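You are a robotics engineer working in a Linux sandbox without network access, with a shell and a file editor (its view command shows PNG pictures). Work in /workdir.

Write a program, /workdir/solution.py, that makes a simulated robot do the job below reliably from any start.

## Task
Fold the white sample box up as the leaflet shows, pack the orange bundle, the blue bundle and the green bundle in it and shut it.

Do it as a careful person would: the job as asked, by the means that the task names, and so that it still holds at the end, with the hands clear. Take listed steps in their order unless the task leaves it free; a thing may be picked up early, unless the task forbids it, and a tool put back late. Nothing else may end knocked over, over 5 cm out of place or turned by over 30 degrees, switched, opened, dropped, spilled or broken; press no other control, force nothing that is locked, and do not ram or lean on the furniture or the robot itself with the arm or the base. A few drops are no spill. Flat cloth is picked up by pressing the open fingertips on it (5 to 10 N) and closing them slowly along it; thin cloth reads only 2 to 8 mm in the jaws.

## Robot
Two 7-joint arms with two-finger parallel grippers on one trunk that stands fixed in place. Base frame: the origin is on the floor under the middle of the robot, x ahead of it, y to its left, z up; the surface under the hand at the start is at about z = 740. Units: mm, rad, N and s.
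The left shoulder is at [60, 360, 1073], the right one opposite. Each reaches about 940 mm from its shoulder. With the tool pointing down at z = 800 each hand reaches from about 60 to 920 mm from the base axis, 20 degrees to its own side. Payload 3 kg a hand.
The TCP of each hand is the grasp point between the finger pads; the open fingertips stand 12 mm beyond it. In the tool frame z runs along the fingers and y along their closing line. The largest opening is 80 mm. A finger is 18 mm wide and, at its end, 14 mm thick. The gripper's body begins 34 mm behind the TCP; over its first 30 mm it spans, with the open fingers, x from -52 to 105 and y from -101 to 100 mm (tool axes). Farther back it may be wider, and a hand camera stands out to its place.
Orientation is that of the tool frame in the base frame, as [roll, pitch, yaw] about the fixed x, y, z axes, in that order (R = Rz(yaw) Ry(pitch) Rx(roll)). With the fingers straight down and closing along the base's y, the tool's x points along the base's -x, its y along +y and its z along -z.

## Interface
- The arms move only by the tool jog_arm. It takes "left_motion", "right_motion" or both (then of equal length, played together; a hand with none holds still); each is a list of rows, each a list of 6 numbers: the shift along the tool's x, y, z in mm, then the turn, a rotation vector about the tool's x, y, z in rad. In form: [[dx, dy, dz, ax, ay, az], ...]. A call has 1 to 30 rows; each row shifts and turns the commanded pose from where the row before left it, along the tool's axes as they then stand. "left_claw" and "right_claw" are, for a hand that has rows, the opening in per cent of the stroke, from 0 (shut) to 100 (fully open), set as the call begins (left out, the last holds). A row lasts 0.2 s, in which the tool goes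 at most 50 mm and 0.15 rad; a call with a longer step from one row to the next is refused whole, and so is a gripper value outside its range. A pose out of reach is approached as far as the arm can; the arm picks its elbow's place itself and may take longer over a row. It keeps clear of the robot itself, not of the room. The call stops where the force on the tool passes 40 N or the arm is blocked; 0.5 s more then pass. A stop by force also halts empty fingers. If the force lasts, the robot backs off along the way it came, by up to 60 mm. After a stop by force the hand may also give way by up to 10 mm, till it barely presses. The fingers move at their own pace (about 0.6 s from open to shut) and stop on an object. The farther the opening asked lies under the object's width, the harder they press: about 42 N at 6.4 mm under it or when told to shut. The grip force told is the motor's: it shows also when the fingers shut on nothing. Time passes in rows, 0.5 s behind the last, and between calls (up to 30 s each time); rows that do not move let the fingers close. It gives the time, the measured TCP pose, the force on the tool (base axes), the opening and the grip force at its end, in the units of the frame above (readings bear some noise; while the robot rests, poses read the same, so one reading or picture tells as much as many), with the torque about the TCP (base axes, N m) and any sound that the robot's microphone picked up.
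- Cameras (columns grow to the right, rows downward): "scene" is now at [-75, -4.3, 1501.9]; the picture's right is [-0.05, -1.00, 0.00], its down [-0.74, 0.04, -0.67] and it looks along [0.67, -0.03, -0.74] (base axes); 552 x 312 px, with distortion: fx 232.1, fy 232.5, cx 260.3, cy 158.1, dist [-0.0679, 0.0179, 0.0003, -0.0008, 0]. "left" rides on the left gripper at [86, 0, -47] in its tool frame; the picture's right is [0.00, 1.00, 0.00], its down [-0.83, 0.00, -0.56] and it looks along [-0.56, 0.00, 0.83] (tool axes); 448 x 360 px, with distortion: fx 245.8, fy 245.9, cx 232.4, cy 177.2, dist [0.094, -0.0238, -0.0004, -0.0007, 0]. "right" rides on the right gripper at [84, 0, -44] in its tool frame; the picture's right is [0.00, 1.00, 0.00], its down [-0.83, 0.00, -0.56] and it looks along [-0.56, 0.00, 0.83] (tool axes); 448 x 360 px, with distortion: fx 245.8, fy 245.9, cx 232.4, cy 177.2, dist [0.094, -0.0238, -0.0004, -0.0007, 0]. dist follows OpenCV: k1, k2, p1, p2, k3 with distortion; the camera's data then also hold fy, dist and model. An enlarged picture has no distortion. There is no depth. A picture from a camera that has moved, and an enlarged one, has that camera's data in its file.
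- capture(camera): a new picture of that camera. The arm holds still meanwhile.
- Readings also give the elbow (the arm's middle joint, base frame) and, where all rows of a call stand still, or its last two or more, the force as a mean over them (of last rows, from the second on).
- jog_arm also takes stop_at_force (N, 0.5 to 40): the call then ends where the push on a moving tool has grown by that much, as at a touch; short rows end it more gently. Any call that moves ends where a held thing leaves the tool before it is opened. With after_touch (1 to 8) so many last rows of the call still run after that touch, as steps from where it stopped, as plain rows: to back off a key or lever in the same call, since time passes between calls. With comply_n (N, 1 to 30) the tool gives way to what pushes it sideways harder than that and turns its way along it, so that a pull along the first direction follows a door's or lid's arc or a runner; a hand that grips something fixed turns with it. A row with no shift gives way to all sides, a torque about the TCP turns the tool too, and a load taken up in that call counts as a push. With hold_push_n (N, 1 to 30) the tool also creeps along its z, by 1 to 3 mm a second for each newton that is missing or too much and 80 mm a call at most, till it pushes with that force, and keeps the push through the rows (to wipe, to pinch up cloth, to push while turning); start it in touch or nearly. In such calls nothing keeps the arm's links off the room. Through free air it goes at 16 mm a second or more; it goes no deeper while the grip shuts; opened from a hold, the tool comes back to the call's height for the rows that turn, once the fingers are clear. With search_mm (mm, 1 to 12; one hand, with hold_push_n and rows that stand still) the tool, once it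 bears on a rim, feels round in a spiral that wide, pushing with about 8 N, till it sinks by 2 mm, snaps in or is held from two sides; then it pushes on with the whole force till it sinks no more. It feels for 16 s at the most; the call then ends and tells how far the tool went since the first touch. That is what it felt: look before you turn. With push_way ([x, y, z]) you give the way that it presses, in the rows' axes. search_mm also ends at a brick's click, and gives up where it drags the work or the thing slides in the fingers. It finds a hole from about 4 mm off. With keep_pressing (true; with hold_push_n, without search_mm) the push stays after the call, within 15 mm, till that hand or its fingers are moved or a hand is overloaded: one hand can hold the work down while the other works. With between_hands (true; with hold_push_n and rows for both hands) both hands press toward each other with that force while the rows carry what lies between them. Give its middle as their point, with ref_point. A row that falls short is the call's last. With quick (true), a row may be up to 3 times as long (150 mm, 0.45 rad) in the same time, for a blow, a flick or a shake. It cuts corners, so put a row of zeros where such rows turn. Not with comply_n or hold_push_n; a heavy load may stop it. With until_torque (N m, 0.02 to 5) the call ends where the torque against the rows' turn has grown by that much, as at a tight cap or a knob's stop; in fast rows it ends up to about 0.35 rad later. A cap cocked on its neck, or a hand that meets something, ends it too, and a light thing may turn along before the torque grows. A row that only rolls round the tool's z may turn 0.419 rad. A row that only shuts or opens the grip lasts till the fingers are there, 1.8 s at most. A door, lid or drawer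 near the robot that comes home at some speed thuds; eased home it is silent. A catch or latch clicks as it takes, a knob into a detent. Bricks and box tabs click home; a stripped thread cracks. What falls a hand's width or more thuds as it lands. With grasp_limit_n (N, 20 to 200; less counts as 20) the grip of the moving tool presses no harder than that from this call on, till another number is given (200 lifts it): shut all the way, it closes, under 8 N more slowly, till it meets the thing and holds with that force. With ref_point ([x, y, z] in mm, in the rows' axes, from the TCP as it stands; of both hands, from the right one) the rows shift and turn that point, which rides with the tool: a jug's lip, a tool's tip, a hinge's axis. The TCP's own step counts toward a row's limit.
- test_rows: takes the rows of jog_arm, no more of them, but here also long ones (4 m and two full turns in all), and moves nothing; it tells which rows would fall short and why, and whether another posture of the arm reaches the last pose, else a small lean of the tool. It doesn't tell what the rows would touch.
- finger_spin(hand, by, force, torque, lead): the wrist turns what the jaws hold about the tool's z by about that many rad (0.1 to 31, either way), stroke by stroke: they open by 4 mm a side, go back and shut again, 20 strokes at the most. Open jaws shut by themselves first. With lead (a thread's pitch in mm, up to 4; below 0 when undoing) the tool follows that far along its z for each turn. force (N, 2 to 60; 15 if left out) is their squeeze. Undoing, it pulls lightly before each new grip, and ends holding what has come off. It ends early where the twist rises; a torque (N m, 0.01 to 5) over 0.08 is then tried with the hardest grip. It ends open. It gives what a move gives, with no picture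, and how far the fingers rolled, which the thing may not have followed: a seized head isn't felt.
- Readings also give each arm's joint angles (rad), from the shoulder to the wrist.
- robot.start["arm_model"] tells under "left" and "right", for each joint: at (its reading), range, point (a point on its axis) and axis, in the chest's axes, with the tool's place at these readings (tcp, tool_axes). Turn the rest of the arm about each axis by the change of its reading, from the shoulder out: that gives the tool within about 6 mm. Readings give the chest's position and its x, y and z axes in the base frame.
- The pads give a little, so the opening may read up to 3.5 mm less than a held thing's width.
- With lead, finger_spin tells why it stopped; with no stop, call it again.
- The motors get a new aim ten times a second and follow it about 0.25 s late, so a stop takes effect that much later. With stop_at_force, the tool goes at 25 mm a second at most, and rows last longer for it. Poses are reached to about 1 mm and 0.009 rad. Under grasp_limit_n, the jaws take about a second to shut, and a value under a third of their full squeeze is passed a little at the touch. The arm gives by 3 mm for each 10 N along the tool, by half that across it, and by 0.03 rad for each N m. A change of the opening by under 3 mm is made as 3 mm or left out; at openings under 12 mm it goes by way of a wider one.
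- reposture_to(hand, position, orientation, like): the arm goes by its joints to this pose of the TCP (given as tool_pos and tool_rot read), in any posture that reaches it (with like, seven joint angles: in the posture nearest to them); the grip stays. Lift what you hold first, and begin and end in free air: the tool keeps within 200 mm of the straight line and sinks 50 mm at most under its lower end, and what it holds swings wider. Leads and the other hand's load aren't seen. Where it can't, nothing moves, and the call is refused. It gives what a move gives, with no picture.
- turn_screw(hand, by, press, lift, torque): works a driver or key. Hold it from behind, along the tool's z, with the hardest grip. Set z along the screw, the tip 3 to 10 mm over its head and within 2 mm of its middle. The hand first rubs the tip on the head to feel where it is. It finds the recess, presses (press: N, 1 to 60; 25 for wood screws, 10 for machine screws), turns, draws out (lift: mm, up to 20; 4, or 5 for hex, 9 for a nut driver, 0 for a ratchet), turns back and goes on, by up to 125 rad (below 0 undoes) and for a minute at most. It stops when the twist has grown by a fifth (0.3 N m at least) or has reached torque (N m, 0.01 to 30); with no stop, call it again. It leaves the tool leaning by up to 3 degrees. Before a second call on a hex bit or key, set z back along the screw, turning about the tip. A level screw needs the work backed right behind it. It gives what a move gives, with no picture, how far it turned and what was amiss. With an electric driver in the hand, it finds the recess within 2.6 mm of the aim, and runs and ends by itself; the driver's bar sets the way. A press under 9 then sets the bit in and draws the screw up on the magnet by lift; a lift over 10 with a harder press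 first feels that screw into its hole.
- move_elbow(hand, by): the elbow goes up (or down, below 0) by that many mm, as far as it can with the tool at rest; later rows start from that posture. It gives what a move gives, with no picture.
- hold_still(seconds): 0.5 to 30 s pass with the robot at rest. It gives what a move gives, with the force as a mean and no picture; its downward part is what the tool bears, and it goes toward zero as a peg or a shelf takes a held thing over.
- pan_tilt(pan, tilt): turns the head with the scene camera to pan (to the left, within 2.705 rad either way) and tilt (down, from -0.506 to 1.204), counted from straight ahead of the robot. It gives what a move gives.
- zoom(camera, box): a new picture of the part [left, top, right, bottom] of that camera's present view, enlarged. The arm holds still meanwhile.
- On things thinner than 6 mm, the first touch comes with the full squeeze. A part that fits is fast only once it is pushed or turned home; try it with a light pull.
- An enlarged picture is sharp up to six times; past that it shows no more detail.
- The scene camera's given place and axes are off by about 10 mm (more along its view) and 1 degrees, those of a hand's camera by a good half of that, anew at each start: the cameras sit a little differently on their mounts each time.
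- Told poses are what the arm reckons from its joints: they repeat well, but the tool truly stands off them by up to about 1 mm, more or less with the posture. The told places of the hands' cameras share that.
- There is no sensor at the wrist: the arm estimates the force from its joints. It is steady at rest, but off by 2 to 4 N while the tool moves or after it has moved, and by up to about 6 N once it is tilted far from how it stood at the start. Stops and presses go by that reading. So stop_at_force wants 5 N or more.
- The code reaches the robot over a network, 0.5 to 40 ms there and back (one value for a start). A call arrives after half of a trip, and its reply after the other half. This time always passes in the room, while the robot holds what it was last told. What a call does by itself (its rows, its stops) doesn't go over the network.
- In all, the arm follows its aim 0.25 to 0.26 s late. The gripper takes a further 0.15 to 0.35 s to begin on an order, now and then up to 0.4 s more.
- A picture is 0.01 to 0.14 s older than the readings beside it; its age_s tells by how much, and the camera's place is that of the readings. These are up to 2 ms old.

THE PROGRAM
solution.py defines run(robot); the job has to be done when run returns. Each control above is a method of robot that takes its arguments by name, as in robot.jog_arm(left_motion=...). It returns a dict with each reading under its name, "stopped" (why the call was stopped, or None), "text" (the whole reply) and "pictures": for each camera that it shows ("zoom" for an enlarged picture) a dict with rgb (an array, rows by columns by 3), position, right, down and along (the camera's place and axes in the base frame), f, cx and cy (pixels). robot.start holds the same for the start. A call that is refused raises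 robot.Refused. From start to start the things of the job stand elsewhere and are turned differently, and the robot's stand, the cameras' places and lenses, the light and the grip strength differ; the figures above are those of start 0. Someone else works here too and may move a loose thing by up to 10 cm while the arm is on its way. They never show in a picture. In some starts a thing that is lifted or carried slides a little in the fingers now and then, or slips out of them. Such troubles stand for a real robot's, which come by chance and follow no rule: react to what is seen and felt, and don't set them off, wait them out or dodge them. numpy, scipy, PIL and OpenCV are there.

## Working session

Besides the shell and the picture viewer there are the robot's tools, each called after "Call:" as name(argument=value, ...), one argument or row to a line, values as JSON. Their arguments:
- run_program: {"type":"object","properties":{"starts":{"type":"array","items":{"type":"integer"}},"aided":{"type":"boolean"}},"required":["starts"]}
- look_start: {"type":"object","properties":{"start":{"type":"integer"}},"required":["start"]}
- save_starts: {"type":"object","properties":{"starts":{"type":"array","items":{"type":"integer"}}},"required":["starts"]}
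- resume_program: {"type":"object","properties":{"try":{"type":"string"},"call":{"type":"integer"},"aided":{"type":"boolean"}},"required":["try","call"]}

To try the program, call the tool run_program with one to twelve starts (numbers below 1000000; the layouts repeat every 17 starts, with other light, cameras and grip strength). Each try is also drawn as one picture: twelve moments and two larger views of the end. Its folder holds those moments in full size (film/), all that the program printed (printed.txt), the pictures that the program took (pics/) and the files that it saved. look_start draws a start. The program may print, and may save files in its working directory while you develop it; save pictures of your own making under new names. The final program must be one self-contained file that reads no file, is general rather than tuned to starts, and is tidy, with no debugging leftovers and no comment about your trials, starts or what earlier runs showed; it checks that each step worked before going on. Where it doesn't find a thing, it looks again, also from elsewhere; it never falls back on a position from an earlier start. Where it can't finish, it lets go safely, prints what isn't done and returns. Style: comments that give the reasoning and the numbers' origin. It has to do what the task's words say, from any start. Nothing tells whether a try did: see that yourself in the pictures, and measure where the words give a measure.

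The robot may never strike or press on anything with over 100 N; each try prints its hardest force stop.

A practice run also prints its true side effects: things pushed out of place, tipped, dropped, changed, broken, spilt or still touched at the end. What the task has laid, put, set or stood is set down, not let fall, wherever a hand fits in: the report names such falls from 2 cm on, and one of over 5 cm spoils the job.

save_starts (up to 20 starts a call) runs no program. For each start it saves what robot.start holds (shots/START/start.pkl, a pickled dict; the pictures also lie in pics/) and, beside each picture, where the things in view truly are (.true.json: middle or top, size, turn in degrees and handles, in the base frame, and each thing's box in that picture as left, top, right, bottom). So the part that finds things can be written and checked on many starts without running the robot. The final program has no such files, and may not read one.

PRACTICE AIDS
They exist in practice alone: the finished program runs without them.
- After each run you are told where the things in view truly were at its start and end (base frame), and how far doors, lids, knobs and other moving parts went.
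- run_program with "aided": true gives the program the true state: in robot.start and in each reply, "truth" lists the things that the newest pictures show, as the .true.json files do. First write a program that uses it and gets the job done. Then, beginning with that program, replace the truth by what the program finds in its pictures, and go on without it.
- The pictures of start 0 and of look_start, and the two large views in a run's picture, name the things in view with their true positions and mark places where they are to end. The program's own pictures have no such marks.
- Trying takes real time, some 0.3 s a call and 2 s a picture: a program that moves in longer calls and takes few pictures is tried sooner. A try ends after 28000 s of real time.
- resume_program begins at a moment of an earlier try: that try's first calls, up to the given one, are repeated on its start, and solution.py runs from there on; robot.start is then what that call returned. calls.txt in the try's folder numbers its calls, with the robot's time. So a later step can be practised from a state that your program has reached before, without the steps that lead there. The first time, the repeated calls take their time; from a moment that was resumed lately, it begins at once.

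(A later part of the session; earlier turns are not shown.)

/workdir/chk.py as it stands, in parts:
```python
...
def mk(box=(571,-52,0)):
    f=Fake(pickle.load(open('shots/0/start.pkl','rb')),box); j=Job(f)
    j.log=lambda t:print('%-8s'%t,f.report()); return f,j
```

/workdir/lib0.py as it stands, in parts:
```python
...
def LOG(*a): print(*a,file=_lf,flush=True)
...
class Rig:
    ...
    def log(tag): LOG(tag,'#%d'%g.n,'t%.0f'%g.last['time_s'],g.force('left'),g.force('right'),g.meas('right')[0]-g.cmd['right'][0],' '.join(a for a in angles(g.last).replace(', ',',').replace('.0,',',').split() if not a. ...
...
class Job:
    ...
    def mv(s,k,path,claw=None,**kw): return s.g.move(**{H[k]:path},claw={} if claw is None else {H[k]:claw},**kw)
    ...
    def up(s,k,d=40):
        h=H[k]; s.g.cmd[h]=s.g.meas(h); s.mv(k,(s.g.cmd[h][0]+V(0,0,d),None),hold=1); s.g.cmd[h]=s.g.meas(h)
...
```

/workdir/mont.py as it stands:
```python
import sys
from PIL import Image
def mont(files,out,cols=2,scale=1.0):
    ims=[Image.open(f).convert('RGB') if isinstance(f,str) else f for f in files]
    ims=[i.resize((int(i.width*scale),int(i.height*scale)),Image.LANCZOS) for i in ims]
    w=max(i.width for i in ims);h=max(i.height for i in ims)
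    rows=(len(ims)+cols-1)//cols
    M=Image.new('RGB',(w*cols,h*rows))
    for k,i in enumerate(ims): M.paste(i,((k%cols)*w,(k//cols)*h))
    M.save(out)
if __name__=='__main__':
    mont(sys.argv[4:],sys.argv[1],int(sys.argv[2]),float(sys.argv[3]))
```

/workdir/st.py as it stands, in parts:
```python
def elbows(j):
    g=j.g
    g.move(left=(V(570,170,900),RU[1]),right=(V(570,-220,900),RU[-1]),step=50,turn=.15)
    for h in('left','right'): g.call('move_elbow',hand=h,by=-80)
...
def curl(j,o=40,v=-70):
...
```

```bash
cd /workdir && cat st.py && echo ------- && cat exp.py && echo ------ && cat chk.py && echo ----- && cat fake.py && echo ---- && cat boxmodel.py
```

```text
def elbows(j):
    g=j.g
    g.move(left=(V(570,170,900),RU[1]),right=(V(570,-220,900),RU[-1]),step=50,turn=.15)
    for h in('left','right'): g.call('move_elbow',hand=h,by=-80)
def side(j,s,top=141,hold=8):
    g=j.g; P=j.P
    R,pt,push=DOWN,(0,-s*13.5,12),4
    g.move(**{H[-s]:P(0,-s*80,90,RU[-s]),H[s]:P(0,s*186,90,R,pt)},claw={H[-s]:100,H[s]:0},step=50,turn=0.15)
    g.move(**{H[-s]:P(0,-s*80,5,RU[-s]),H[s]:P(0,s*186,8,R,pt)})
    j.press(-s); j.log('press')
    j.mv(s,[P(0,s*186,0,R,pt),P(0,s*(180-push),0,R,pt)],step=4)
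    j.mv(s,[P(0,s*(126.3+(53.7-push)*cosd(a)),51*sind(a),R,pt) for a in (2,5,9,14,20,27,34,41,48,56)]); j.log('56')
    def at(b,r=40): return P(0,s*(126.3+r*cosd(b)+1.5*sind(b)),1.5+r*sind(b)-1.5*cosd(b),R,pt)
    arc=[at(b) for b in (90,105,120,131,top)]
    j.mv(s,arc,step=10); j.log('over')
    j.wait(hold)
    j.mv(s,arc[::-1]+[P(0,s*165,45,R,pt),P(0,s*165,90,R,pt)],step=12); j.log('off')
    j.up(-s,85)
def ears(j,s,top=150,hold=5,gap=6):
    g=j.g; P=j.P
    S=82
    w=V(0,s*cosd(S),sind(S)); n=V(0,-s*sind(S),cosd(S))
    def fork(e,E,r=44,h=28,dz=0):
        d=e*cosd(E)*X+sind(E)*n
        R=np.column_stack([-d,np.cross(w,d),-w])
        return P(*(V(e*58.5,s*126.3,1.5)+(h+dz)*w+r*d),R)
    g.move(**{H[-s]:P(178,-s*60,90,RU[-s]),H[s]:P(0,s*150,110,RU[s])},claw={H[-s]:70,H[s]:35},step=50,turn=0.15)
    j.mv(-s,[P(178,-s*60,z,RU[-s]) for z in(8,4,0)]); j.press(-s,20); j.log('press')
    for e in (-1,1):
        j.mv(s,[fork(e,0,dz=55),fork(e,0)],claw=35,turn=.15); 
        j.mv(s,fork(e,0),claw=gap/.8,hold=3); j.log('in')
        j.mv(s,[fork(e,E) for E in np.arange(7.5,46,7.5)],turn=.15); j.log('45')
        j.mv(s,[fork(e,E) for E in np.arange(52.5,91,7.5)],turn=.15); j.log('90')
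        j.mv(s,[fork(e,E) for E in np.linspace(97.5,top,8)],turn=.15); j.log('top')
        j.wait(hold)
        j.mv(s,[fork(e,E) for E in np.linspace(top,82,10)[1:]],turn=.15); j.log('back')
        j.mv(s,[fork(e,82)]*3+[fork(e,82,dz=55)],claw=30); j.log('off')
    j.up(-s,90)
def dirv(a): return V(-cosd(a),sind(a))
def prefold(j,v=-82):
    g=j.g; P=j.P
    R=lambda l:rot(Y,-l)@RU[-1]
    root=lambda F,W:V(-61.4,1.5)+52.9*dirv(F)+7*dirv(F+W)
    def ramp(F,b,d,o=35):
        D=F+b; l=min(45,90-D); u,z=root(F,b/2)+50.2*dirv(D)
        return P(u,v,z,R(l),(0,o/2-1.5,12-d))
    def grip(F,W,I,a=18):
        D=F+W+I; u,z=root(F,W)+a*dirv(D)
        return P(u,v,z,R(90-D))
    first=ramp(-3,0,14)
    off=lambda p,u,z:(p[0]+j.B@V(u,0,z),p[1])
    g.move(left=P(66,32,90,RU[1]),right=off(first,-45,100),claw={'left':100,'right':35/.8},step=50,turn=.15)
    g.move(left=[P(66,32,z,RU[1]) for z in(8,4,0)],right=off(first,-45,0)); j.press(1); j.log('press')
    j.mv(-1,first,step=15); j.log('under')
    j.mv(-1,[ramp(F,b,d) for F,b,d in((3,4,15),(10,12,17),(20,16,21),(30,16,26),(45,16,32),(60,16,32),(75,14,32))],step=12); j.log('F75')
    j.mv(-1,[ramp(F,b,32) for F,b in((60,8),(45,2))],step=12); j.log('F45')
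    j.mv(-1,grip(42,0,0),step=5); j.mv(-1,grip(42,0,0),claw=0,hold=4); j.log('grip')
    for F,W,I in((35,6,12),(28,10,30),(22,12,50),(17,12,70),(14,12,92)):
        j.mv(-1,grip(F,W,I),step=5); j.log('I%d'%I)
    j.wait(5); j.snap()
    j.mv(-1,[grip(22,8,75),grip(33,2,55)],step=5); j.log('relax')
    j.mv(-1,[grip(33,2,55)]*3+[grip(33,2,55,a=75)],claw=40); j.log('out')
    j.up(1,80)
def curl(j,o=40,v=-70):
    g=j.g; P=j.P
    R=lambda l:rot(Y,-l)@RU[-1]
    A=lambda z,l,o=o,u=-63.4:P(u,v,z,R(l),(0,o/2,12))
    C=lambda u,z:P(u,v,z,R(45),(0,-o/2-13.5,12))
    RH=rot(Z,-179.9)@DOWN
    g.move(left=[P(66,0,110,RU[1]),P(66,0,110,RH)],right=[C(-200,130),C(-200,50)],claw={'left':0,'right':o/.8},step=50,turn=.15)
    g.move(left=P(66,0,22,RH),right=C(-150,50)); j.log('over')
    for z in(14,10,7,4): j.mv(1,P(66,0,z,RH)); j.log('z%d'%z)
    j.press(1,18); j.log('press'); g.show(); j.snap()
    for u,z in((-138,64),(-108,89),(-70,97),(-52,96),(-39,91),(-25,78)):
        j.mv(-1,C(u,z),step=12); j.log('C%d'%u)
    for z,l in((38,35),(32,30),(26,30),(20,30)):
        j.mv(-1,A(z,l,u=-65),step=8); j.log('z%d l%d'%(z,l))
    j.snap(); j.up(1,70); j.mv(1,P(66,170,130,RU[1]),step=50,turn=.15); j.log('free')
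    j.mv(-1,A(20,15,30),claw=30/.8,step=3,hold=1); j.log('o30')
    j.mv(-1,A(20,5,20),claw=20/.8,step=3,hold=1); j.log('o20')
    j.mv(-1,A(20,0,13),claw=13/.8,step=3,hold=2); j.log('o13')
    r=j.mv(-1,A(20,0,10),claw=0,step=1,hold=4); j.log('shut'); LOG(r['right_opening'],r['right_finger_force'])
    j.mv(-1,[A(20,0,10)]*4,claw=60); j.log('open'); j.mv(-1,A(100,0,10)); j.log('off'); j.snap()
-------
def run(robot):
    j=Job(robot); g=j.g
    p,R=g.cmd['right']; j.mv(-1,(p-R[:,2]*45,R)); j.up(1,80); j.log('out')
    curl(j)
------
import sys,pickle
exec(open('lib0.py').read().replace("'log.txt'","'/tmp/log.txt'"))
exec(open('boxmodel.py').read())
from fake import *
exec(open('st.py').read()); exec(open('exp.py').read())
def mk(box=(571,-52,0)):
    f=Fake(pickle.load(open('shots/0/start.pkl','rb')),box); j=Job(f)
    j.log=lambda t:print('%-8s'%t,f.report()); return f,j
-----
"""offline kinematic stand-in: reach, joint limits, arm-arm clearance"""
import numpy as np, pickle
from scipy.spatial.transform import Rotation as Rot
AM=pickle.load(open('/workdir/shots/0/start.pkl','rb'))['arm_model']
def rv(a,t):
    K=np.array([[0,-a[2],a[1]],[a[2],0,-a[0]],[-a[1],a[0],0]]); return np.eye(3)+np.sin(t)*K+(1-np.cos(t))*K@K
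def fk(h,q):
    m=AM[h]; R=np.eye(3); p=np.array([0,0,1073.]); P=[];A=[]
    for i in range(7):
        a=np.array(m['axis'][i]); a/=np.linalg.norm(a); pt=np.array(m['point'][i]); P.append(R@pt+p); A.append(R@a)
        Ri=rv(a,q[i]-m['at'][i]); p=p+R@(pt-Ri@pt); R=R@Ri
    return R@np.array(m['tcp'])+p,R@Rot.from_matrix(np.array(m['tool_axes']).T).as_matrix(),np.array(P),np.array(A)
def jac(p,P,A): return np.vstack([np.cross(A,p-P).T/300,A.T])
def ik(h,q,p,R,n=12):
    lim=np.array(AM[h]['range']); q=q.copy()
    for _ in range(n):
        p0,R0,P,A=fk(h,q); e=np.r_[(p-p0)/300,Rot.from_matrix(R@R0.T).as_rotvec()]
        if np.abs(e).max()<3e-4: break
        J=jac(p0,P,A); W=np.ones(7)
        for k in range(2):
            Jw=J*W; dq=W*(Jw.T@np.linalg.solve(Jw@Jw.T+1e-3*np.eye(6),e))
            bad=((q+dq<lim[:,0])|(q+dq>lim[:,1]))
            if not bad.any(): break
            W[bad]=0
        q=np.clip(q+np.clip(dq,-.3,.3),lim[:,0],lim[:,1])
    p0,R0,_,_=fk(h,q); return q,np.linalg.norm(p-p0)+300*Rot.from_matrix(R@R0.T).magnitude()
def spheres(h,q,op=80):
    p,R,P,A=fk(h,q); w=P[5]; b=A[5]*(-1 if h=='left' else 1); f=-A[4] if (P[3]-w)@A[4]<0 else A[4]
    C=[];N=[]
    def cap(name,a,c,r,r2=None):
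        n=max(1,int(np.linalg.norm(c-a)/(r*.6)))
        for t in np.linspace(0,1,n+1): C.append(np.r_[a+(c-a)*t,r+((r2 or r)-r)*t]); N.append(name)
    T=lambda *v:p+R@np.array(v,float)
    cap('bulge',w,w+82*b,50,44); cap('bulge',w+85*b,w+70*b+150*f,38); cap('fore',w+190*f+15*b,w+380*f,58)
    cap('l6',w,T(0,0,-207),48); cap('l6',T(0,0,-140),T(0,0,-248),46)
    cap('nub',T(0,-80,-125),T(0,80,-125),28)
    for z in(-52,-72,-92): cap('body',T(0,-83,z),T(0,83,z),21)
    cap('black',T(-40,-6,-57),T(-40,-6,-74),14); cap('black',T(-40,6,-57),T(-40,6,-74),14)
    cap('cam',T(94,0,-60),T(94,0,-62),19); cap('bar',T(30,0,-95),T(85,0,-68),7)
    for s in(-1,1): cap('finger',T(0,s*(op/2+6.5),4),T(0,s*(op/2+6.5),-4),8); cap('finger',T(0,s*(op/2+9),-10),T(0,s*(op/2+16),-28),9)
    return np.array(C),N
class Fake:
    class Refused(Exception): pass
    def __init__(s,start,box=None):
        s.q={h:np.array(start[h+'_joint angles'],float) for h in('left','right')}; s.op={'left':80,'right':80}; s.t=0
        s.cmd={h:fk(h,s.q[h])[:2] for h in s.q}; s.box=box; s.reset(); s.start=s.reply(); s.obst=None
    def reset(s): s.clr=(1e9,''); s.short={'left':0,'right':0}; s.low=(1e9,''); s.q4=9; s.lim=(9,''); s.xmax=0; s.bx=(1e9,'')
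    def report(s):
        r='arms %3.0f %s | short %.0f %.0f | low %.0f %s | q4min %.2f | lim %.2f %s | xmax %.0f | box %.0f %s'%(*s.clr,s.short['left'],s.short['right'],*s.low,s.q4,*s.lim,s.xmax,*(s.bx if s.bx[0]<1e8 else (0,'-'))); s.reset(); return r
    def reply(s):
        r={'stopped':None,'text':'','time_s':s.t,'pictures':{}}
        for h in s.q:
            p,R,P,A=fk(h,s.q[h]); r.update({h+'_tool_pos':p,h+'_tool_rot':Rot.from_matrix(R).as_euler('xyz'),h+'_wrist_force':np.zeros(3),h+'_opening':s.op[h],h+'_joint angles':s.q[h],h+'_elbow':P[3],h+'_finger_force':0})
        if s.box is not None: r['truth']=[{'name':'white sample box','centre':[s.box[0],s.box[1],741.5],'yaw':s.box[2]-90,'tilt':0}]
        return r
    def check(s):
        (a,na),(b,nb)=[spheres(h,s.q[h],s.op[h]) for h in('left','right')]
        d=np.linalg.norm(a[:,None,:3]-b[None,:,:3],axis=2)-a[:,None,3]-b[None,:,3]; i,j=np.unravel_index(d.argmin(),d.shape)
        s.clr=min(s.clr,(d[i,j],na[i]+'/'+nb[j]))
        for c,n,h in((a,na,'left'),(b,nb,'right')):
            z=c[:,2]-c[:,3]-740+1e3*(np.array(n)=='finger'); s.low=min(s.low,(z.min(),h[0]+n[z.argmin()])); s.q4=min(s.q4,s.q[h][3])
            lim=np.array(AM[h]['range']); m=np.minimum(s.q[h]-lim[:,0],lim[:,1]-s.q[h]); s.lim=min(s.lim,(m.min(),h[0]+str(m.argmin()+1))); s.xmax=max(s.xmax,(c[:,0]+c[:,3]).max())
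            if s.obst is not None:
                pts,names=s.obst; d=np.linalg.norm(c[:,None,:3]-pts[None],axis=2)-c[:,3:]+1e3*(np.array(n)=='finger')[:,None]; i,j=np.unravel_index(d.argmin(),d.shape); s.bx=min(s.bx,(d[i,j],h[0]+n[i]+'/'+names[j]))
    def jog_arm(s,left_motion=None,right_motion=None,left_claw=None,right_claw=None,**kw):
        M={h:m for h,m in(('left',left_motion),('right',right_motion)) if m}
        for h,c in(('left',left_claw),('right',right_claw)):
            if c is not None: s.op[h]=c*.8
        n=len(next(iter(M.values())))
        for i in range(n):
            for h in M:
                p,R=s.cmd[h]; r=np.array(M[h][i]); s.cmd[h]=(p+R@r[:3],R@Rot.from_rotvec(r[3:]).as_matrix())
                s.q[h],e=ik(h,s.q[h],*s.cmd[h]); s.short[h]=max(s.short[h],e)
            s.check()
        s.t+=.2*n+.5; return s.reply()
    def move_elbow(s,hand,by):
        z=fk(hand,s.q[hand])[2][3][2]+by; sg=1 if hand=='left' else -1
        for _ in range(200):
            p,R,P,A=fk(hand,s.q[hand])
            if (P[3][2]-z)*np.sign(by)>=0: break
            n=np.linalg.svd(jac(p,P,A))[2][-1]; n*=np.sign(n[2])*(-np.sign(by))
            s.q[hand],_=ik(hand,s.q[hand]+.02*n,*s.cmd[hand])
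        s.t+=2; return s.reply()
    def hold_still(s,seconds): s.t+=seconds; return s.reply()
    def zoom(s,**k): return s.reply()
    def capture(s,**k): return s.reply()
----
# panel: parent, hinge point (flat u,v), hinge axis (u,v) such that + folds up, outline (flat u,v)
def _sym(p): return p+[(u,-v) for u,v in p[::-1]]
PANELS={'floor':(None,None,None,_sym([(-61.4,126.3),(61.4,126.3)])),
 'FW':('floor',(-61.4,0),(0,1),_sym([(-114.3,127.5),(-61.4,127.5)])),
 'WT':('FW',(-114.3,0),(0,1),_sym([(-121.3,123),(-114.3,123)])),
 'IW':('WT',(-121.3,0),(0,1),_sym([(-171.5,120.5),(-121.3,123)])),
 'BW':('floor',(61.4,0),(0,-1),_sym([(61.4,126.3),(114.5,126.3)])),
 'LID':('BW',(114.5,0),(0,-1),_sym([(114.5,122.3),(227.5,122.3)])),
 'TK':('LID',(227.5,0),(0,-1),_sym([(227.5,117),(273,105.5)]))}
for _s,_n in((1,'L'),(-1,'R')):
    _m=lambda p:[(u,_s*v) for u,v in p]
    PANELS[_n+'S']=('floor',(0,_s*126.3),(_s,0),_m([(-58.5,126.3),(58.5,126.3),(58.5,179.5),(-58.5,179.5)]))
    PANELS[_n+'W']=('LID',(0,_s*122.3),(_s,0),_m([(121,122.3),(221,122.3),(208,157),(185,162),(160,160),(140,150),(126,138)]))
    for _e,_k in((-1,'F'),(1,'B')):
        PANELS[_n+_k]=(_n+'S',(_e*58.5,0),(0,-_e),_m([(_e*58.5,129),(_e*118,129),(_e*118,167),(_e*98,177),(_e*58.5,177)]))
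def panel_frames(A):
    F={}
    for n,(par,pt,ax,_) in PANELS.items():
        if par is None: F[n]=(np.eye(3),V(0,0,1.5)); continue
        R,t=F[par]; r=rot(V(*ax,0),A.get(n,0)); p=V(*pt,0); F[n]=(R@r,t+R@(p-r@p))
    return F
def cloud(A,c,B,step=8):
    import cv2
    F=panel_frames(A); P=[];N=[]
    for n,(_,_,_,o) in PANELS.items():
        o=np.array(o,np.float32); pts=[a+(b-a)*t for a,b in zip(o,np.roll(o,1,0)) for t in np.linspace(0,1,int(np.linalg.norm(b-a)/step)+2)]
        pts+=[(u,v) for u in np.arange(o[:,0].min(),o[:,0].max(),20) for v in np.arange(o[:,1].min(),o[:,1].max(),20) if cv2.pointPolygonTest(o,(float(u),float(v)),False)>0]
        p=np.c_[np.array(pts),np.zeros(len(pts))]; P.append((p@F[n][0].T+F[n][1])@B.T+c); N+=[n]*len(p)
    return np.vstack(P),N
```

```bash
cd /workdir && ls v runs | head -120; cat last.sh; cat runs/021_start0/log.txt 2>/dev/null | tail -50; ls runs/021_start0
```

```text
runs:
002_start0
003_start0
004_start0
005_start0
006_start0
007_start0
008_start0
009_start0
010_start0
011_start0
012_start0
013_start0
014_start0
015_start0
016_start0
017_start0
018_start0
019_start0
020_start0
021_start0

v:
a.png
ls -d /workdir/runs/* | tail -1
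press #3 t160 [-9.1  7.5 24.3] [1.9 0.5 2.5] [-0.8  0.5  1.3] LB=81.9 LF=83.4 LS=75.3 LW=0.1 RB=84.4 RF=82.3 box=([574,-52,741.0],-90,0)
under #4 t161 [-9.1  7.4 24.6] [0.5 0.6 3. ] [-0.8  0.5  0.3] LB=81.9 LF=83.4 LS=75.3 LW=0.1 RB=84.4 RF=82.3 box=([574,-52,741.0],-90,0)
F75 #5 t165 [-5.   4.3 25.3] [-3.9 -0.6 -0.8] [-1.6 -0.3  0.6] FW=72.2 IW=6.2 LB=81.9 LF=84.0 LS=75.3 RB=84.4 RF=83.9 RS=75.0 WT=7.9 box=([575,-53,741.0],-90,0)
F45 #6 t167 [-3.9  3.9 24.3] [1.3 0.7 0.6] [-1.3  0.5  0.2] FW=41.9 IW=2.0 LB=81.9 LF=84.1 LS=75.3 RB=84.4 RF=84.0 RS=75.0 WT=3.0 box=([575,-53,741.0],-90,0)
grip #8 t171 [-4.3  4.1 24.8] [1.5 1.5 1.6] [-1.4  0.5  0.5] FW=39.4 IW=0.7 LB=81.9 LF=84.1 LS=75.3 RB=84.4 RF=84.0 RS=75.0 WT=1.7 box=([575,-53,741.0],-90,0)
I12 #9 t172 [-4.9  4.7 25.5] [0.6 0.3 3.1] [-0.8  0.7  1.6] FW=33.8 IW=9.2 LB=81.9 LF=84.1 LS=75.3 RB=84.4 RF=84.0 RS=75.0 WT=8.9 box=([575,-53,741.0],-90,0)
I30 #10 t173 [-4.6  4.  24.9] [ 0.3 -0.5  4.7] [-0.3  0.7  2.1] FW=26.6 IW=24.8 LB=81.9 LF=84.1 LS=75.3 RB=84.4 RF=84.0 RS=75.0 WT=14.4 box=([575,-53,741.0],-90,0)
I50 #11 t174 [-5.2  4.8 25.6] [1.5 1.4 4.7] [-0.1  0.7  2.1] FW=20.2 IW=47.1 LB=81.9 LF=84.1 LS=75.3 RB=84.4 RF=84.0 RS=75.0 WT=14.3 box=([575,-53,741.0],-90,0)
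I70 #12 t176 [-5.3  3.5 25. ] [3.  3.2 2.6] [1.1 0.9 2.4] FW=15.1 IW=67.9 LB=81.9 LF=84.1 LS=75.3 RB=84.4 RF=84.0 RS=75.0 WT=13.7 box=([575,-53,741.0],-90,0)
I92 #13 t177 [-5.9  3.8 25.7] [4.7 4.5 1.8] [2.1 0.7 2.2] FW=12.0 IW=91.3 LB=81.9 LF=84.1 LS=75.3 RB=84.4 RF=84.0 RS=75.0 WT=12.1 box=([575,-53,741.0],-90,0)
relax #16 t184 [-5.8  3.1 24.5] [ 0.1  4.9 -3.8] [-0.2  0.8  0.3] FW=28.6 IW=57.2 LB=81.9 LF=84.1 LS=75.3 RB=84.4 RF=84.0 RS=75.0 WT=4.0 box=([575,-53,741.0],-90,0)
out #17 t187 [-6.2  4.1 25.2] [-1.7 -1.   0.5] [-0.5  0.1  0.1] FW=28.8 IW=52.4 LB=81.9 LF=84.1 LS=75.3 LW=0.1 RB=84.4 RF=84.0 WT=3.0 box=([575,-53,741.0],-90,0)
press #21 t194 [-10.1   5.4  25.9] [ 1.7 -0.3  2.4] [-0.8  0.2  0.9] FW=28.7 IW=52.4 LB=81.9 LF=84.1 LS=75.3 LW=0.1 RF=84.0 WT=3.0 box=([575,-53,742.0],-90,0)
u-120 z38 l45 #22 t195 [-9.3  4.5 25.5] [-0.1  1.5  3.4] [-1.   0.   1.3] FW=38.2 IW=79.4 LB=81.9 LF=84.1 LW=0.1 RF=84.0 RS=75.0 WT=7.2 box=([575,-54,742.0],-90,0)
u-100 z38 l45 #23 t196 [-9.4  4.8 26. ] [-1.9  1.4  4.6] [-1.2  0.2  2.1] FW=51.3 IW=84.7 LB=81.9 LF=84.1 LW=0.1 RF=84.0 RS=75.0 WT=8.6 box=([575,-54,742.0],-90,0)
u-84 z38 l43 #24 t198 [-8.7  4.6 25.4] [-3.5  0.9  4.6] [-1.9  0.1  2.1] FW=64.0 IW=87.7 LB=81.9 LF=84.1 LW=0.1 RF=84.0 RS=75.0 WT=9.6 box=([575,-54,742.0],-90,0)
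u-73 z40 l30 #25 t199 [-9.   4.7 25.8] [-1.5  0.3  8.9] [-0.7  0.3  3.7] FW=79.6 IW=87.1 LB=81.9 LF=103.8 LW=0.1 RF=105.0 RS=76.3 WT=9.8 box=([575,-54,742.0],-90,0)
u-63 z42 l15 #26 t200 [-9.2  5.3 26.2] [-2.9 -0.1 10.7] [-0.3  0.3  4.8] FW=93.0 IW=86.3 LB=81.9 LW=0.1 RB=84.4 RF=126.4 RS=83.5 WT=9.9 box=([575,-54,742.0],-90,0)
u-63 z42 l0 #27 t201 [-6.   3.8 24.2] [-10.1  -6.7  33.1] [-0.9  0.6 14.3] FW=93.1 IW=83.2 LB=81.9 LW=0.1 RB=84.4 RF=127.3 RS=84.0 WT=13.5 box=([576,-54,741.0],-90,0)
STOP stopped in row 1 (right hand): the force on the tool passed its limit at 54 N (the readings are from after the
u-63 z34 l0 #28 t202 [1.5 0.2 2.4] [-0.8  0.8  2.9] [0. 0. 0.] FW=91.1 IW=88.9 LB=81.9 LF=96.8 LW=0.1 RF=96.8 RS=82.9 WT=10.7 box=([579,-54,741.0],-90,0)
o26 #30 t205 [1.  1.3 3.8] [ 3.9  1.5 28.3] [ 4.9  1.  11.8] FW=90.0 IW=112.0 LB=81.9 LF=90.4 LW=0.1 RF=90.4 RS=84.1 WT=24.5 box=([580,-54,741.0],-90,0)
o16 #31 t206 [0.8 1.2 3.5] [10.4  0.1 36. ] [ 7.2  1.  15.5] FW=89.5 IW=116.9 LB=81.9 LF=89.5 LW=0.1 RF=89.5 RS=85.3 WT=31.1 box=([580,-54,742.0],-90,0)
shut #32 t208 [-0.1  0.8  3.8] [ 9.4 -0.3 36.1] [ 6.8  1.  15.1] BW=-3.6 FW=90.2 IW=124.0 LB=81.9 LF=89.7 LID=2.2 LW=0.1 RF=89.7 RS=86.5 TK=0.2 WT=34.6 box=([579,-54,743.0],-90,1)
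15.6 23.7 []
open #33 t211 [-1.4  0.2  4.5] [-0.8  0.7  2.7] [ 6.8  0.6 16.3] BW=-0.1 FW=86.9 IW=107.7 LB=81.9 LF=89.2 LID=0.1 LW=0.1 RF=89.2 RS=86.1 TK=0.2 WT=23.6 box=([579,-54,742.0],-90,0)
off #35 t214 [-0.9 -0.4  0.9] [-1.7  2.7 -1.2] [ 0.  -0.4 -1.1] BW=-0.1 FW=50.3 IW=70.4 LB=81.9 LF=85.4 LW=0.1 RF=86.5 RS=82.0 TK=0.2 WT=15.9 box=([578,-54,742.0],-90,0)
calls.txt
film
film.png
log.txt
pics
printed.txt
solution.py
```

View /workdir/start0/pics/000_scene.png

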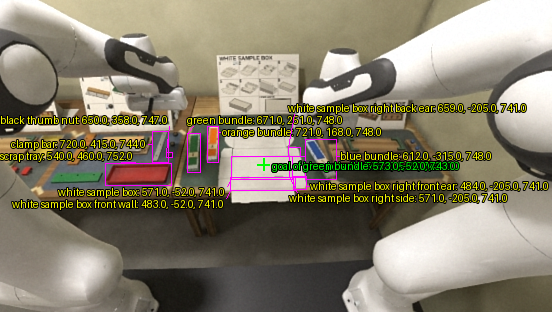

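View /workdir/runs/021_start0/film.png

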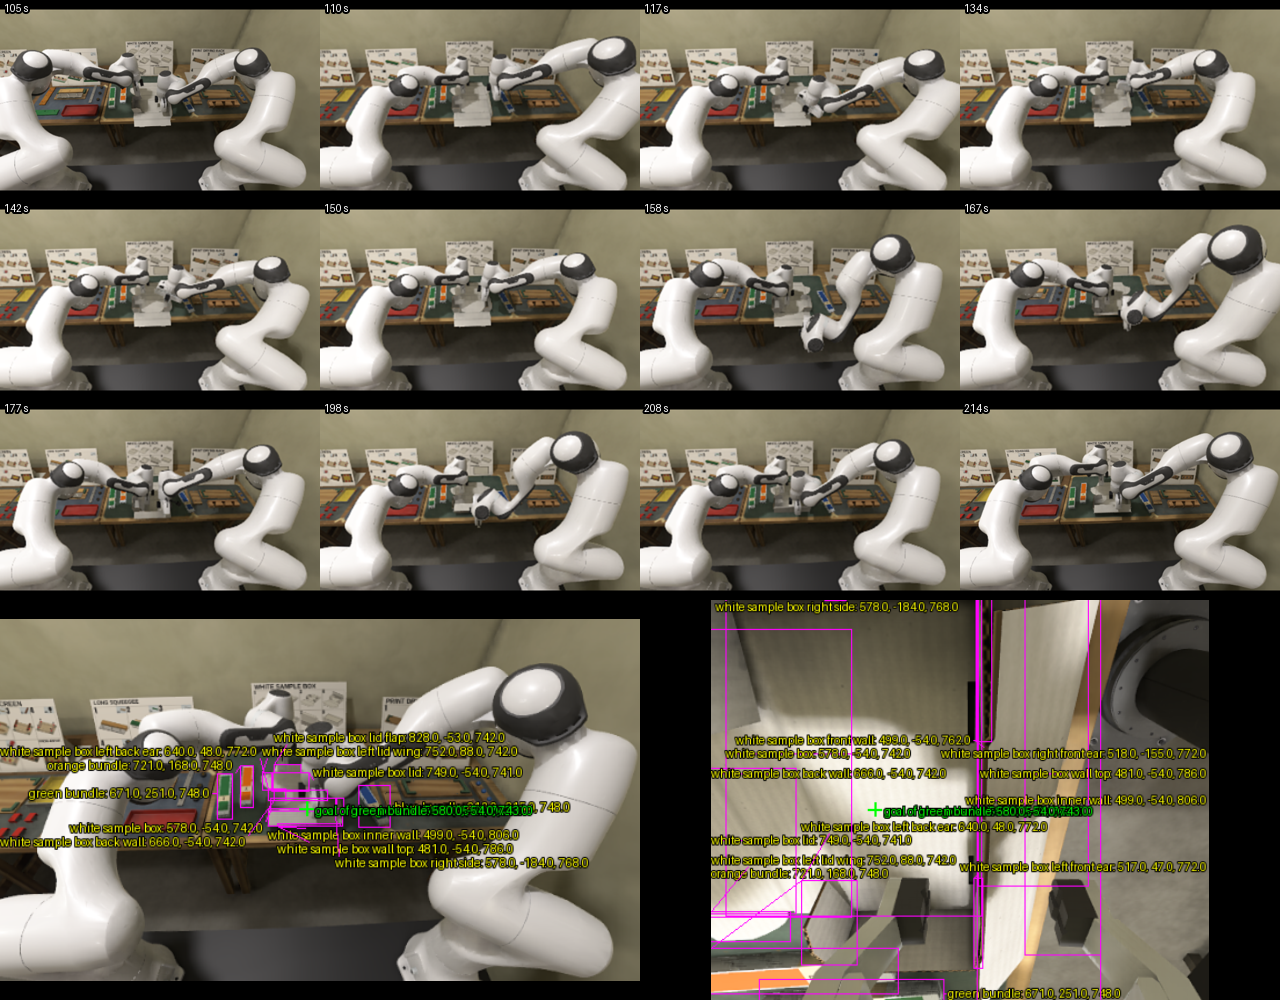

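```bash
cd /workdir && cat runs/021_start0/printed.txt | head -40; sed -n 60,100p runs/021_start0/calls.txt | cut -c1-160; ls runs/021_start0/film runs/021_start0/pics
```

```text
60 149.9 s jog_arm
61 152.6 s jog_arm
62 153.9 s jog_arm
63 156.4 s jog_arm
64 158.1 s jog_arm
65 159.5 s jog_arm
66 161.4 s jog_arm
67 165.2 s jog_arm
68 167.3 s jog_arm
69 168.9 s jog_arm
70 171.2 s jog_arm
71 172.2 s jog_arm
72 173.3 s jog_arm
73 174.4 s jog_arm
74 175.8 s jog_arm
75 176.9 s jog_arm
76 182.4 s hold_still
77 182.5 s zoom
78 184.2 s jog_arm
79 186.9 s jog_arm
80 188.2 s jog_arm
81 190.0 s jog_arm
82 192.3 s jog_arm
83 193.6 s jog_arm
84 195.4 s jog_arm
85 196.5 s jog_arm
86 197.6 s jog_arm
87 198.8 s jog_arm
88 199.9 s jog_arm
89 201.1 s jog_arm
90 201.9 s jog_arm
91 201.9 s zoom
92 204.8 s jog_arm
93 206.4 s jog_arm
94 208.3 s jog_arm
95 211.1 s jog_arm
96 212.2 s jog_arm
97 213.6 s jog_arm
98 213.6 s zoom
runs/021_start0/film:
00_105s.png
01_110s.png
02_117s.png
03_134s.png
04_142s.png
05_150s.png
06_158s.png
07_167s.png
08_177s.png
09_198s.png
10_208s.png
11_214s.png

runs/021_start0/pics:
105_zoom.json
105_zoom.png
121_zoom.json
121_zoom.png
129_zoom.json
129_zoom.png
```

```bash
cd /workdir && cat > exp.py <<'EOF'
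def run(robot):
    j=Job(robot); g=j.g
    LOG(g.last['left_joint angles'],g.last['right_joint angles'])
    p,R=g.cmd['right']; j.mv(-1,(p-R[:,2]*45,R)); j.up(1,80); j.log('out')
    curl(j,v=-88)
EOF
cat lib0.py st.py exp.py > solution.py
python3 - <<'EOF'
exec(open('chk.py').read()); LOG=lambda *a:0
f,j=mk(); elbows(j); j.log('e'); curl(j,v=-88)
EOF
```

```text
e        arms 210 bulge/bulge | short 0 0 | low 191 rbody | q4min 2.14 | lim 0.55 r4 | xmax 685 | box 0 -
over     arms 144 bulge/body | short 0 0 | low -8 rbody | q4min 1.41 | lim 0.13 r4 | xmax 750 | box 0 -
z14      arms 140 bulge/body | short 0 0 | low -8 rbody | q4min 1.41 | lim 0.24 r7 | xmax 750 | box 0 -
z10      arms 138 bulge/body | short 0 0 | low -8 rbody | q4min 1.40 | lim 0.24 r7 | xmax 750 | box 0 -
z7       arms 137 bulge/body | short 0 0 | low -8 rbody | q4min 1.40 | lim 0.24 r7 | xmax 750 | box 0 -
z4       arms 135 bulge/body | short 0 0 | low -8 rbody | q4min 1.40 | lim 0.24 r7 | xmax 750 | box 0 -
press    arms 135 bulge/body | short 0 0 | low -8 rbody | q4min 1.40 | lim 0.24 r7 | xmax 750 | box 0 -
C-138    arms 122 bulge/body | short 0 0 | low -1 rbody | q4min 1.40 | lim 0.26 r7 | xmax 750 | box 0 -
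C-108    arms  98 bulge/body | short 0 0 | low 12 rbody | q4min 1.40 | lim 0.30 r7 | xmax 750 | box 0 -
C-70     arms  82 bulge/body | short 0 0 | low 33 rbody | q4min 1.40 | lim 0.32 r5 | xmax 750 | box 0 -
C-52     arms  77 bulge/body | short 0 0 | low 38 rbody | q4min 1.40 | lim 0.29 r5 | xmax 750 | box 0 -
C-39     arms  71 nub/body | short 0 0 | low 33 rbody | q4min 1.40 | lim 0.26 r5 | xmax 750 | box 0 -
C-25     arms  54 nub/body | short 0 0 | low 20 rbody | q4min 1.40 | lim 0.23 r5 | xmax 750 | box 0 -
z38 l35  arms  35 nub/body | short 0 0 | low 27 rbody | q4min 1.40 | lim 0.14 r5 | xmax 750 | box 0 -
z32 l30  arms  25 nub/body | short 0 0 | low 35 rbody | q4min 1.40 | lim 0.10 r5 | xmax 750 | box 0 -
z26 l30  arms  26 nub/body | short 0 0 | low 29 rbody | q4min 1.40 | lim 0.10 r5 | xmax 750 | box 0 -
z20 l30  arms  27 nub/body | short 0 0 | low 23 rbody | q4min 1.40 | lim 0.10 r5 | xmax 750 | box 0 -
free     arms  25 bulge/bulge | short 0 0 | low 23 rbody | q4min 1.42 | lim 0.10 r5 | xmax 750 | box 0 -
o30      arms 157 black/bulge | short 0 0 | low 30 rbody | q4min 1.86 | lim 0.08 r5 | xmax 745 | box 0 -
o20      arms 143 black/bulge | short 0 2 | low 50 rbody | q4min 1.73 | lim 0.00 r3 | xmax 745 | box 0 -
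o13      arms 171 black/bulge | short 0 50 | low 64 rbody | q4min 1.84 | lim 0.00 r3 | xmax 745 | box 0 -
shut     arms 171 black/bulge | short 0 50 | low 64 rbody | q4min 1.84 | lim 0.00 r3 | xmax 745 | box 0 -
open     arms 171 black/bulge | short 0 49 | low 64 rbody | q4min 1.84 | lim 0.00 r3 | xmax 745 | box 0 -
off      arms 177 l6/bulge | short 0 61 | low 89 rbody | q4min 1.85 | lim 0.00 r3 | xmax 745 | box 0 -
```

Call:
resume_program(
  try="021_start0",
  call=68,
  aided=true,
)

```text
start 0: the program ran to its end; ended at 205 s after 31 calls; force stops 3, the hardest at 57 N; side effects: none; picture: runs/022_start0/film.png
truly, at the start (base frame, mm): white sample box middle [571.0, -52.0, 741.0], turned -90.0 degrees; orange bundle middle [721.0, 168.0, 748.0], turned 3.0 degrees; white sample box inside top [573.0, -52.0, 743.0], turned -90.0 degrees; blue bundle middle [612.0, -315.0, 748.0], turned 14.0 degrees; green bundle middle [671.0, 251.0, 748.0], turned 5.0 degrees; black thumb nut middle [650.0, 358.0, 747.0], turned -90.0 degrees; white sample box right front ear middle [484.0, -205.0, 741.0], turned to -0.0 degrees (shut 90.0, open 0.0); black thumb nut middle [720.0, 358.0, 747.0], turned -90.0 degrees; white sample box right side middle [571.0, -205.0, 741.0], turned to 0.0 degrees (shut 90.0, open 0.0); clamp bar middle [720.0, 415.0, 744.0], turned 0.0 degrees; scrap tray middle [540.0, 460.0, 752.0], turned -90.0 degrees; black thumb nut middle [790.0, 358.0, 747.0], turned -90.0 degrees; wire staple middle [600.0, -405.0, 757.0], turned -90.0 degrees; white sample box right back ear middle [659.0, -205.0, 741.0], turned to 0.0 degrees (shut 90.0, open 0.0); white sample box front wall middle [483.0, -52.0, 741.0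], turned to -0.0 degrees (shut 90.0, open 0.0); wire staple middle [645.0, -405.0, 757.0], turned -90.0 degrees
truly, at the end (base frame, mm): white sample box middle [569.0, -55.0, 742.0], turned -90.0 degrees; orange bundle middle [721.0, 168.0, 748.0], turned 3.0 degrees; white sample box inside top [571.0, -55.0, 743.0], turned -90.0 degrees; blue bundle middle [612.0, -315.0, 748.0], turned 14.0 degrees; green bundle middle [671.0, 251.0, 748.0], turned 5.0 degrees; white sample box right front ear middle [508.0, -155.0, 772.0], turned to 86.5 degrees (shut 90.0, open 0.0); white sample box inner wall middle [499.0, -54.0, 805.0], turned to 36.2 degrees (shut 90.0, open 0.0); white sample box right side middle [568.0, -185.0, 768.0], turned to 82.1 degrees (shut 90.0, open 0.0); white sample box wall top middle [477.0, -54.0, 787.0], turned to 55.6 degrees (shut 90.0, open 0.0); white sample box front wall middle [492.0, -54.0, 763.0], turned to 52.7 degrees (shut 90.0, open 0.0); white sample box left back ear middle [634.0, 47.0, 772.0], turned to 78.1 degrees (shut 90.0, open 0.0); white sample box left side middle [570.0, 76.0, 768.0], turned to 82.1 degrees (shut 90.0, open 0.0); white sample box right back ear middle [632.0, -157.0, 772.0], turned to 80.0 degrees (shut 90.0, open 0.0); white sample box left lid wing middle [745.0, 85.0, 742.0], turned to 0.1 degrees (shut 90.0, open 0.0); white sample box left front ear middle [510.0, 47.0, 772.0], turned to 85.5 degrees (shut 90.0, open 0.0); white sample box back wall middle [658.0, -55.0, 742.0], turned to -0.0 degrees (shut 90.0, open 0.0)
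truly, parts that move: white sample box right front ear turns from 90 (shut) to 0 (open) degrees: -0 at the start, -0 to 120.3 on the way, 86.5 at the end; white sample box right side turns from 90 (shut) to 0 (open) degrees: 0 at the start, 0 to 90.2 on the way, 82.1 at the end; white sample box right back ear turns from 90 (shut) to 0 (open) degrees: 0 at the start, 0 to 84.4 on the way, 80 at the end; white sample box front wall turns from 90 (shut) to 0 (open) degrees: -0 at the start, -0 to 95.8 on the way, 52.7 at the end; white sample box lid turns from 90 (shut) to 0 (open) degrees: 0 at the start, 0 to 0 on the way, -0 at the end; white sample box left lid wing turns from 90 (shut) to 0 (open) degrees: 0.1 at the start, 0.1 to 0.1 on the way, 0.1 at the end; white sample box lid flap turns from 90 (shut) to 0 (open) degrees: 0 at the start, 0 to 0 on the way, 0 at the end; white sample box left back ear turns from 90 (shut) to 0 (open) degrees: 81.9 at the start, 78.1 to 81.9 on the way, 78.1 at the end
```

```bash
cd /workdir && d=$(sh last.sh); cat $d/log.txt | cut -c1-230; python3 mont.py v/a.png 2 1 $d/pics/*zoom.png; ls $d/pics
```

```text
[-0.112, 1.211, 0.908, 1.48, -1.072, 0.995, -0.475] [-0.492, 0.464, 0.984, 2.588, -2.253, 0.773, 0.894]
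out #2 t170 [-2.6  0.   0.4] [1.7 1.1 1.2] [ 0.2 -0.4  0.3] FW=32.7 IW=1.3 LB=81.9 LF=84.1 LS=75.3 LW=0.1 RB=84.4 RF=84.0 WT=2.1 box=([575,-53,742.0],-90,0)
over #4 t174 [-1.8 -0.6  1.8] [-0.2  2.   0.4] [-0.1 -1.4  0.7] FW=32.7 IW=1.3 LB=81.9 LF=84.1 LS=75.3 RB=84.4 RF=84.0 RS=75.0 WT=2.1 box=([575,-53,742.0],-90,0)
z14 #5 t175 [-2.1  0.6  2. ] [0.  2.  0.3] [-0.1 -1.4  0.7] FW=32.7 IW=1.3 LB=81.9 LF=84.1 LS=75.3 RB=84.4 RF=84.0 RS=75.0 WT=2.1 box=([575,-53,742.0],-90,0)
z10 #6 t175 [-2.3  1.1  7.5] [0.  1.9 0.3] [-0.1 -1.4  0.8] FW=32.7 IW=1.3 LB=81.3 LF=84.1 LS=76.1 RB=83.7 RF=84.0 RS=74.8 WT=2.1 box=([575,-52,741.0],-90,0)
z7 #7 t176 [-1.9  0.7 12.8] [0.  2.  0.3] [-0.2 -1.4  0.8] FW=32.7 IW=1.3 LB=81.3 LF=84.1 LS=76.2 RB=83.8 RF=84.0 RS=74.8 WT=2.1 box=([575,-52,741.0],-90,0)
z4 #8 t177 [-2.2  1.2 17.4] [0.1 2.  0.4] [-0.3 -1.4  0.9] FW=32.7 IW=1.3 LB=80.3 LF=84.1 LS=76.8 RB=83.0 RF=84.0 RS=74.5 WT=2.1 box=([575,-52,741.0],-90,0)
press #9 t178 [-1.8  1.4 19.2] [-0.1  1.9  0.4] [-0.3 -1.4  0.9] FW=32.7 IW=1.3 LB=80.3 LF=84.1 LS=77.3 RB=82.9 RF=84.0 RS=74.0 WT=2.1 box=([575,-52,741.0],-90,0)
 #9 t=178.2 | l [643.1 -54.6 764.3] err [ 2.1 -1.6  8.3] F [-1.8  1.4 19.2] o 0.0 | r [ 392.5 -142.4  775.7] err [-0.3 -1.4  0.9] F [-0.1  1.9  0.4] o 40.1
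C-138 #11 t179 [-1.1  0.4 17. ] [-0.2  1.8  0.7] [-0.1 -0.9  1.3] FW=39.5 IW=1.3 LB=80.2 LF=84.1 LS=77.0 RB=82.9 RF=84.0 RS=74.4 WT=2.1 box=([575,-52,742.0],-90,0)
C-108 #12 t180 [-0.6  1.  17.5] [-0.5  1.7  1.8] [-0.3 -0.6  0.7] BW=1.2 FW=58.6 IW=2.1 LB=81.1 LF=84.1 LS=76.9 RB=83.8 RF=84.0 RS=74.6 WT=3.5 box=([575,-52,743.0],-90,1)
C-70 #13 t182 [-1.6  1.4 17.9] [-0.8  2.1  3.3] [-0.  -0.2  0.4] BW=0.7 FW=80.9 IW=3.8 LB=81.0 LF=87.1 LS=77.0 RB=83.8 RF=86.7 RS=74.5 WT=5.6 box=([575,-52,742.0],-90,1)
C-52 #14 t183 [-1.3  0.9 17.7] [-2.   1.3  3.9] [-0.8 -0.5  0.7] BW=0.5 FW=90.8 IW=4.8 LB=80.9 LF=92.0 LS=77.1 RB=83.7 RF=91.9 RS=74.5 WT=6.7 box=([575,-53,742.0],-90,1)
C-39 #15 t184 [-2.6  1.6 18.3] [-3.4  0.9  6.2] [-0.9 -0.6  1.7] FW=94.9 IW=9.6 LB=80.5 LF=114.9 LS=77.2 RB=83.4 RF=108.4 RS=74.5 WT=12.4 box=([575,-53,741.0],-90,0)
C-25 #16 t185 [-1.8  1.6 16.9] [-0.4  1.9 11.3] [-0.  -0.3  3.4] FW=95.4 IW=13.5 LB=80.5 LF=119.6 LS=77.1 RB=83.4 RF=112.6 RS=74.6 WT=37.5 box=([575,-53,741.0],-90,0)
z38 l35 #17 t186 [-1.   2.1 17.2] [-0.9  0.5 14.4] [ 0.9 -0.4  5.4] FW=95.5 IW=13.4 LB=80.4 LF=119.1 LS=76.6 RB=82.9 RF=115.5 RS=75.7 WT=49.6 box=([575,-53,741.0],-90,0)
z32 l30 #18 t186 [-1.6  2.2 18.4] [-3.7 -3.1 30.7] [ 0.2 -0.2 11.1] FW=95.8 IW=13.6 LB=80.4 LF=120.6 LS=77.1 RB=82.6 RF=120.3 RS=77.2 WT=55.4 box=([575,-53,741.0],-90,0)
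STOP stopped in row 1 (right hand): the force on the tool passed its limit at 46 N (the readings are from after the
z26 l30 #19 t187 [-1.1  0.3  2.8] [1.7 1.3 7.5] [0. 0. 0.] FW=94.4 IW=9.6 LB=78.6 LF=114.4 LS=77.8 RB=81.4 RF=114.9 RS=77.5 WT=56.4 box=([577,-52,741.0],-89,0)
STOP stopped in row 4 (right hand): the force on the tool passed its limit at 57 N (the readings are from after the
z20 l30 #20 t188 [-1.2 -0.7  2.1] [1.5 2.6 9.8] [0. 0. 0.] FW=93.3 IW=14.5 LB=78.1 LF=108.3 LS=79.5 RB=80.3 RF=108.6 RS=79.4 WT=53.1 box=([580,-52,741.0],-89,0)
free #23 t192 [-1.5  0.3  1.2] [1.1 0.9 7.2] [-0.7  0.1 -0.8] FW=93.0 IW=13.3 LB=78.1 LF=107.9 LS=79.8 LW=0.1 RB=80.0 RF=107.7 RS=79.9 WT=54.6 box=([581,-52,741.0],-89,0)
STOP stopped in row 9 (right hand): the force on the tool passed its limit at 46 N (the readings are from after the
o30 #24 t195 [-1.7  1.2  0.3] [1.5 0.  6.5] [0. 0. 0.] FW=88.5 IW=12.5 LB=78.1 LF=95.9 LS=88.9 LW=0.1 RB=80.0 RF=97.4 RS=89.0 WT=85.6 box=([580,-53,741.0],-89,0)
STOP stopped in row 7 (right hand): the held thing left the tool; the commanded pose is now the measured one
o20 #26 t198 [-1.4  0.8  0.5] [2.  0.2 9. ] [1.1 0.5 4.2] FW=89.0 IW=61.9 LB=78.1 LF=89.6 LS=90.2 LW=0.1 RB=80.0 RF=89.6 RS=90.2 WT=97.5 box=([576,-53,741.0],-90,0)
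o13 #27 t200 [-1.2  0.8  0.5] [ 0.9 -0.9 11.5] [1.7 0.9 4.5] FW=89.0 IW=62.8 LB=78.1 LF=89.6 LS=90.2 LW=0.1 RB=80.0 RF=89.6 RS=90.2 WT=96.9 box=([574,-53,741.0],-90,0)
shut #28 t201 [-1.2  0.8  0.5] [ 2.5  0.1 10.6] [1.7 0.8 4.7] FW=88.9 IW=63.9 LB=78.1 LF=89.6 LS=90.2 LW=0.1 RB=80.0 RF=89.6 RS=90.2 WT=96.3 box=([572,-53,741.0],-90,0)
19.4 37.8
open #29 t204 [-1.   1.1  0.7] [-0.7 -0.1  1.5] [2.1 1.4 6.6] FW=87.3 IW=53.2 LB=78.1 LF=89.4 LS=89.1 LW=0.1 RB=80.0 RF=89.4 RS=89.1 WT=84.4 box=([571,-53,741.0],-91,0)
off #30 t205 [-0.1  0.6  0.4] [-2.   1.2 -0.4] [-0.6 -0.3 -1. ] FW=52.7 IW=36.2 LB=78.1 LF=85.5 LS=82.1 LW=0.1 RB=80.0 RF=86.5 RS=82.1 WT=55.6 box=([569,-55,742.0],-90,0)
107_zoom.json
107_zoom.png
119_zoom.json
119_zoom.png
131_zoom.json
131_zoom.png
```

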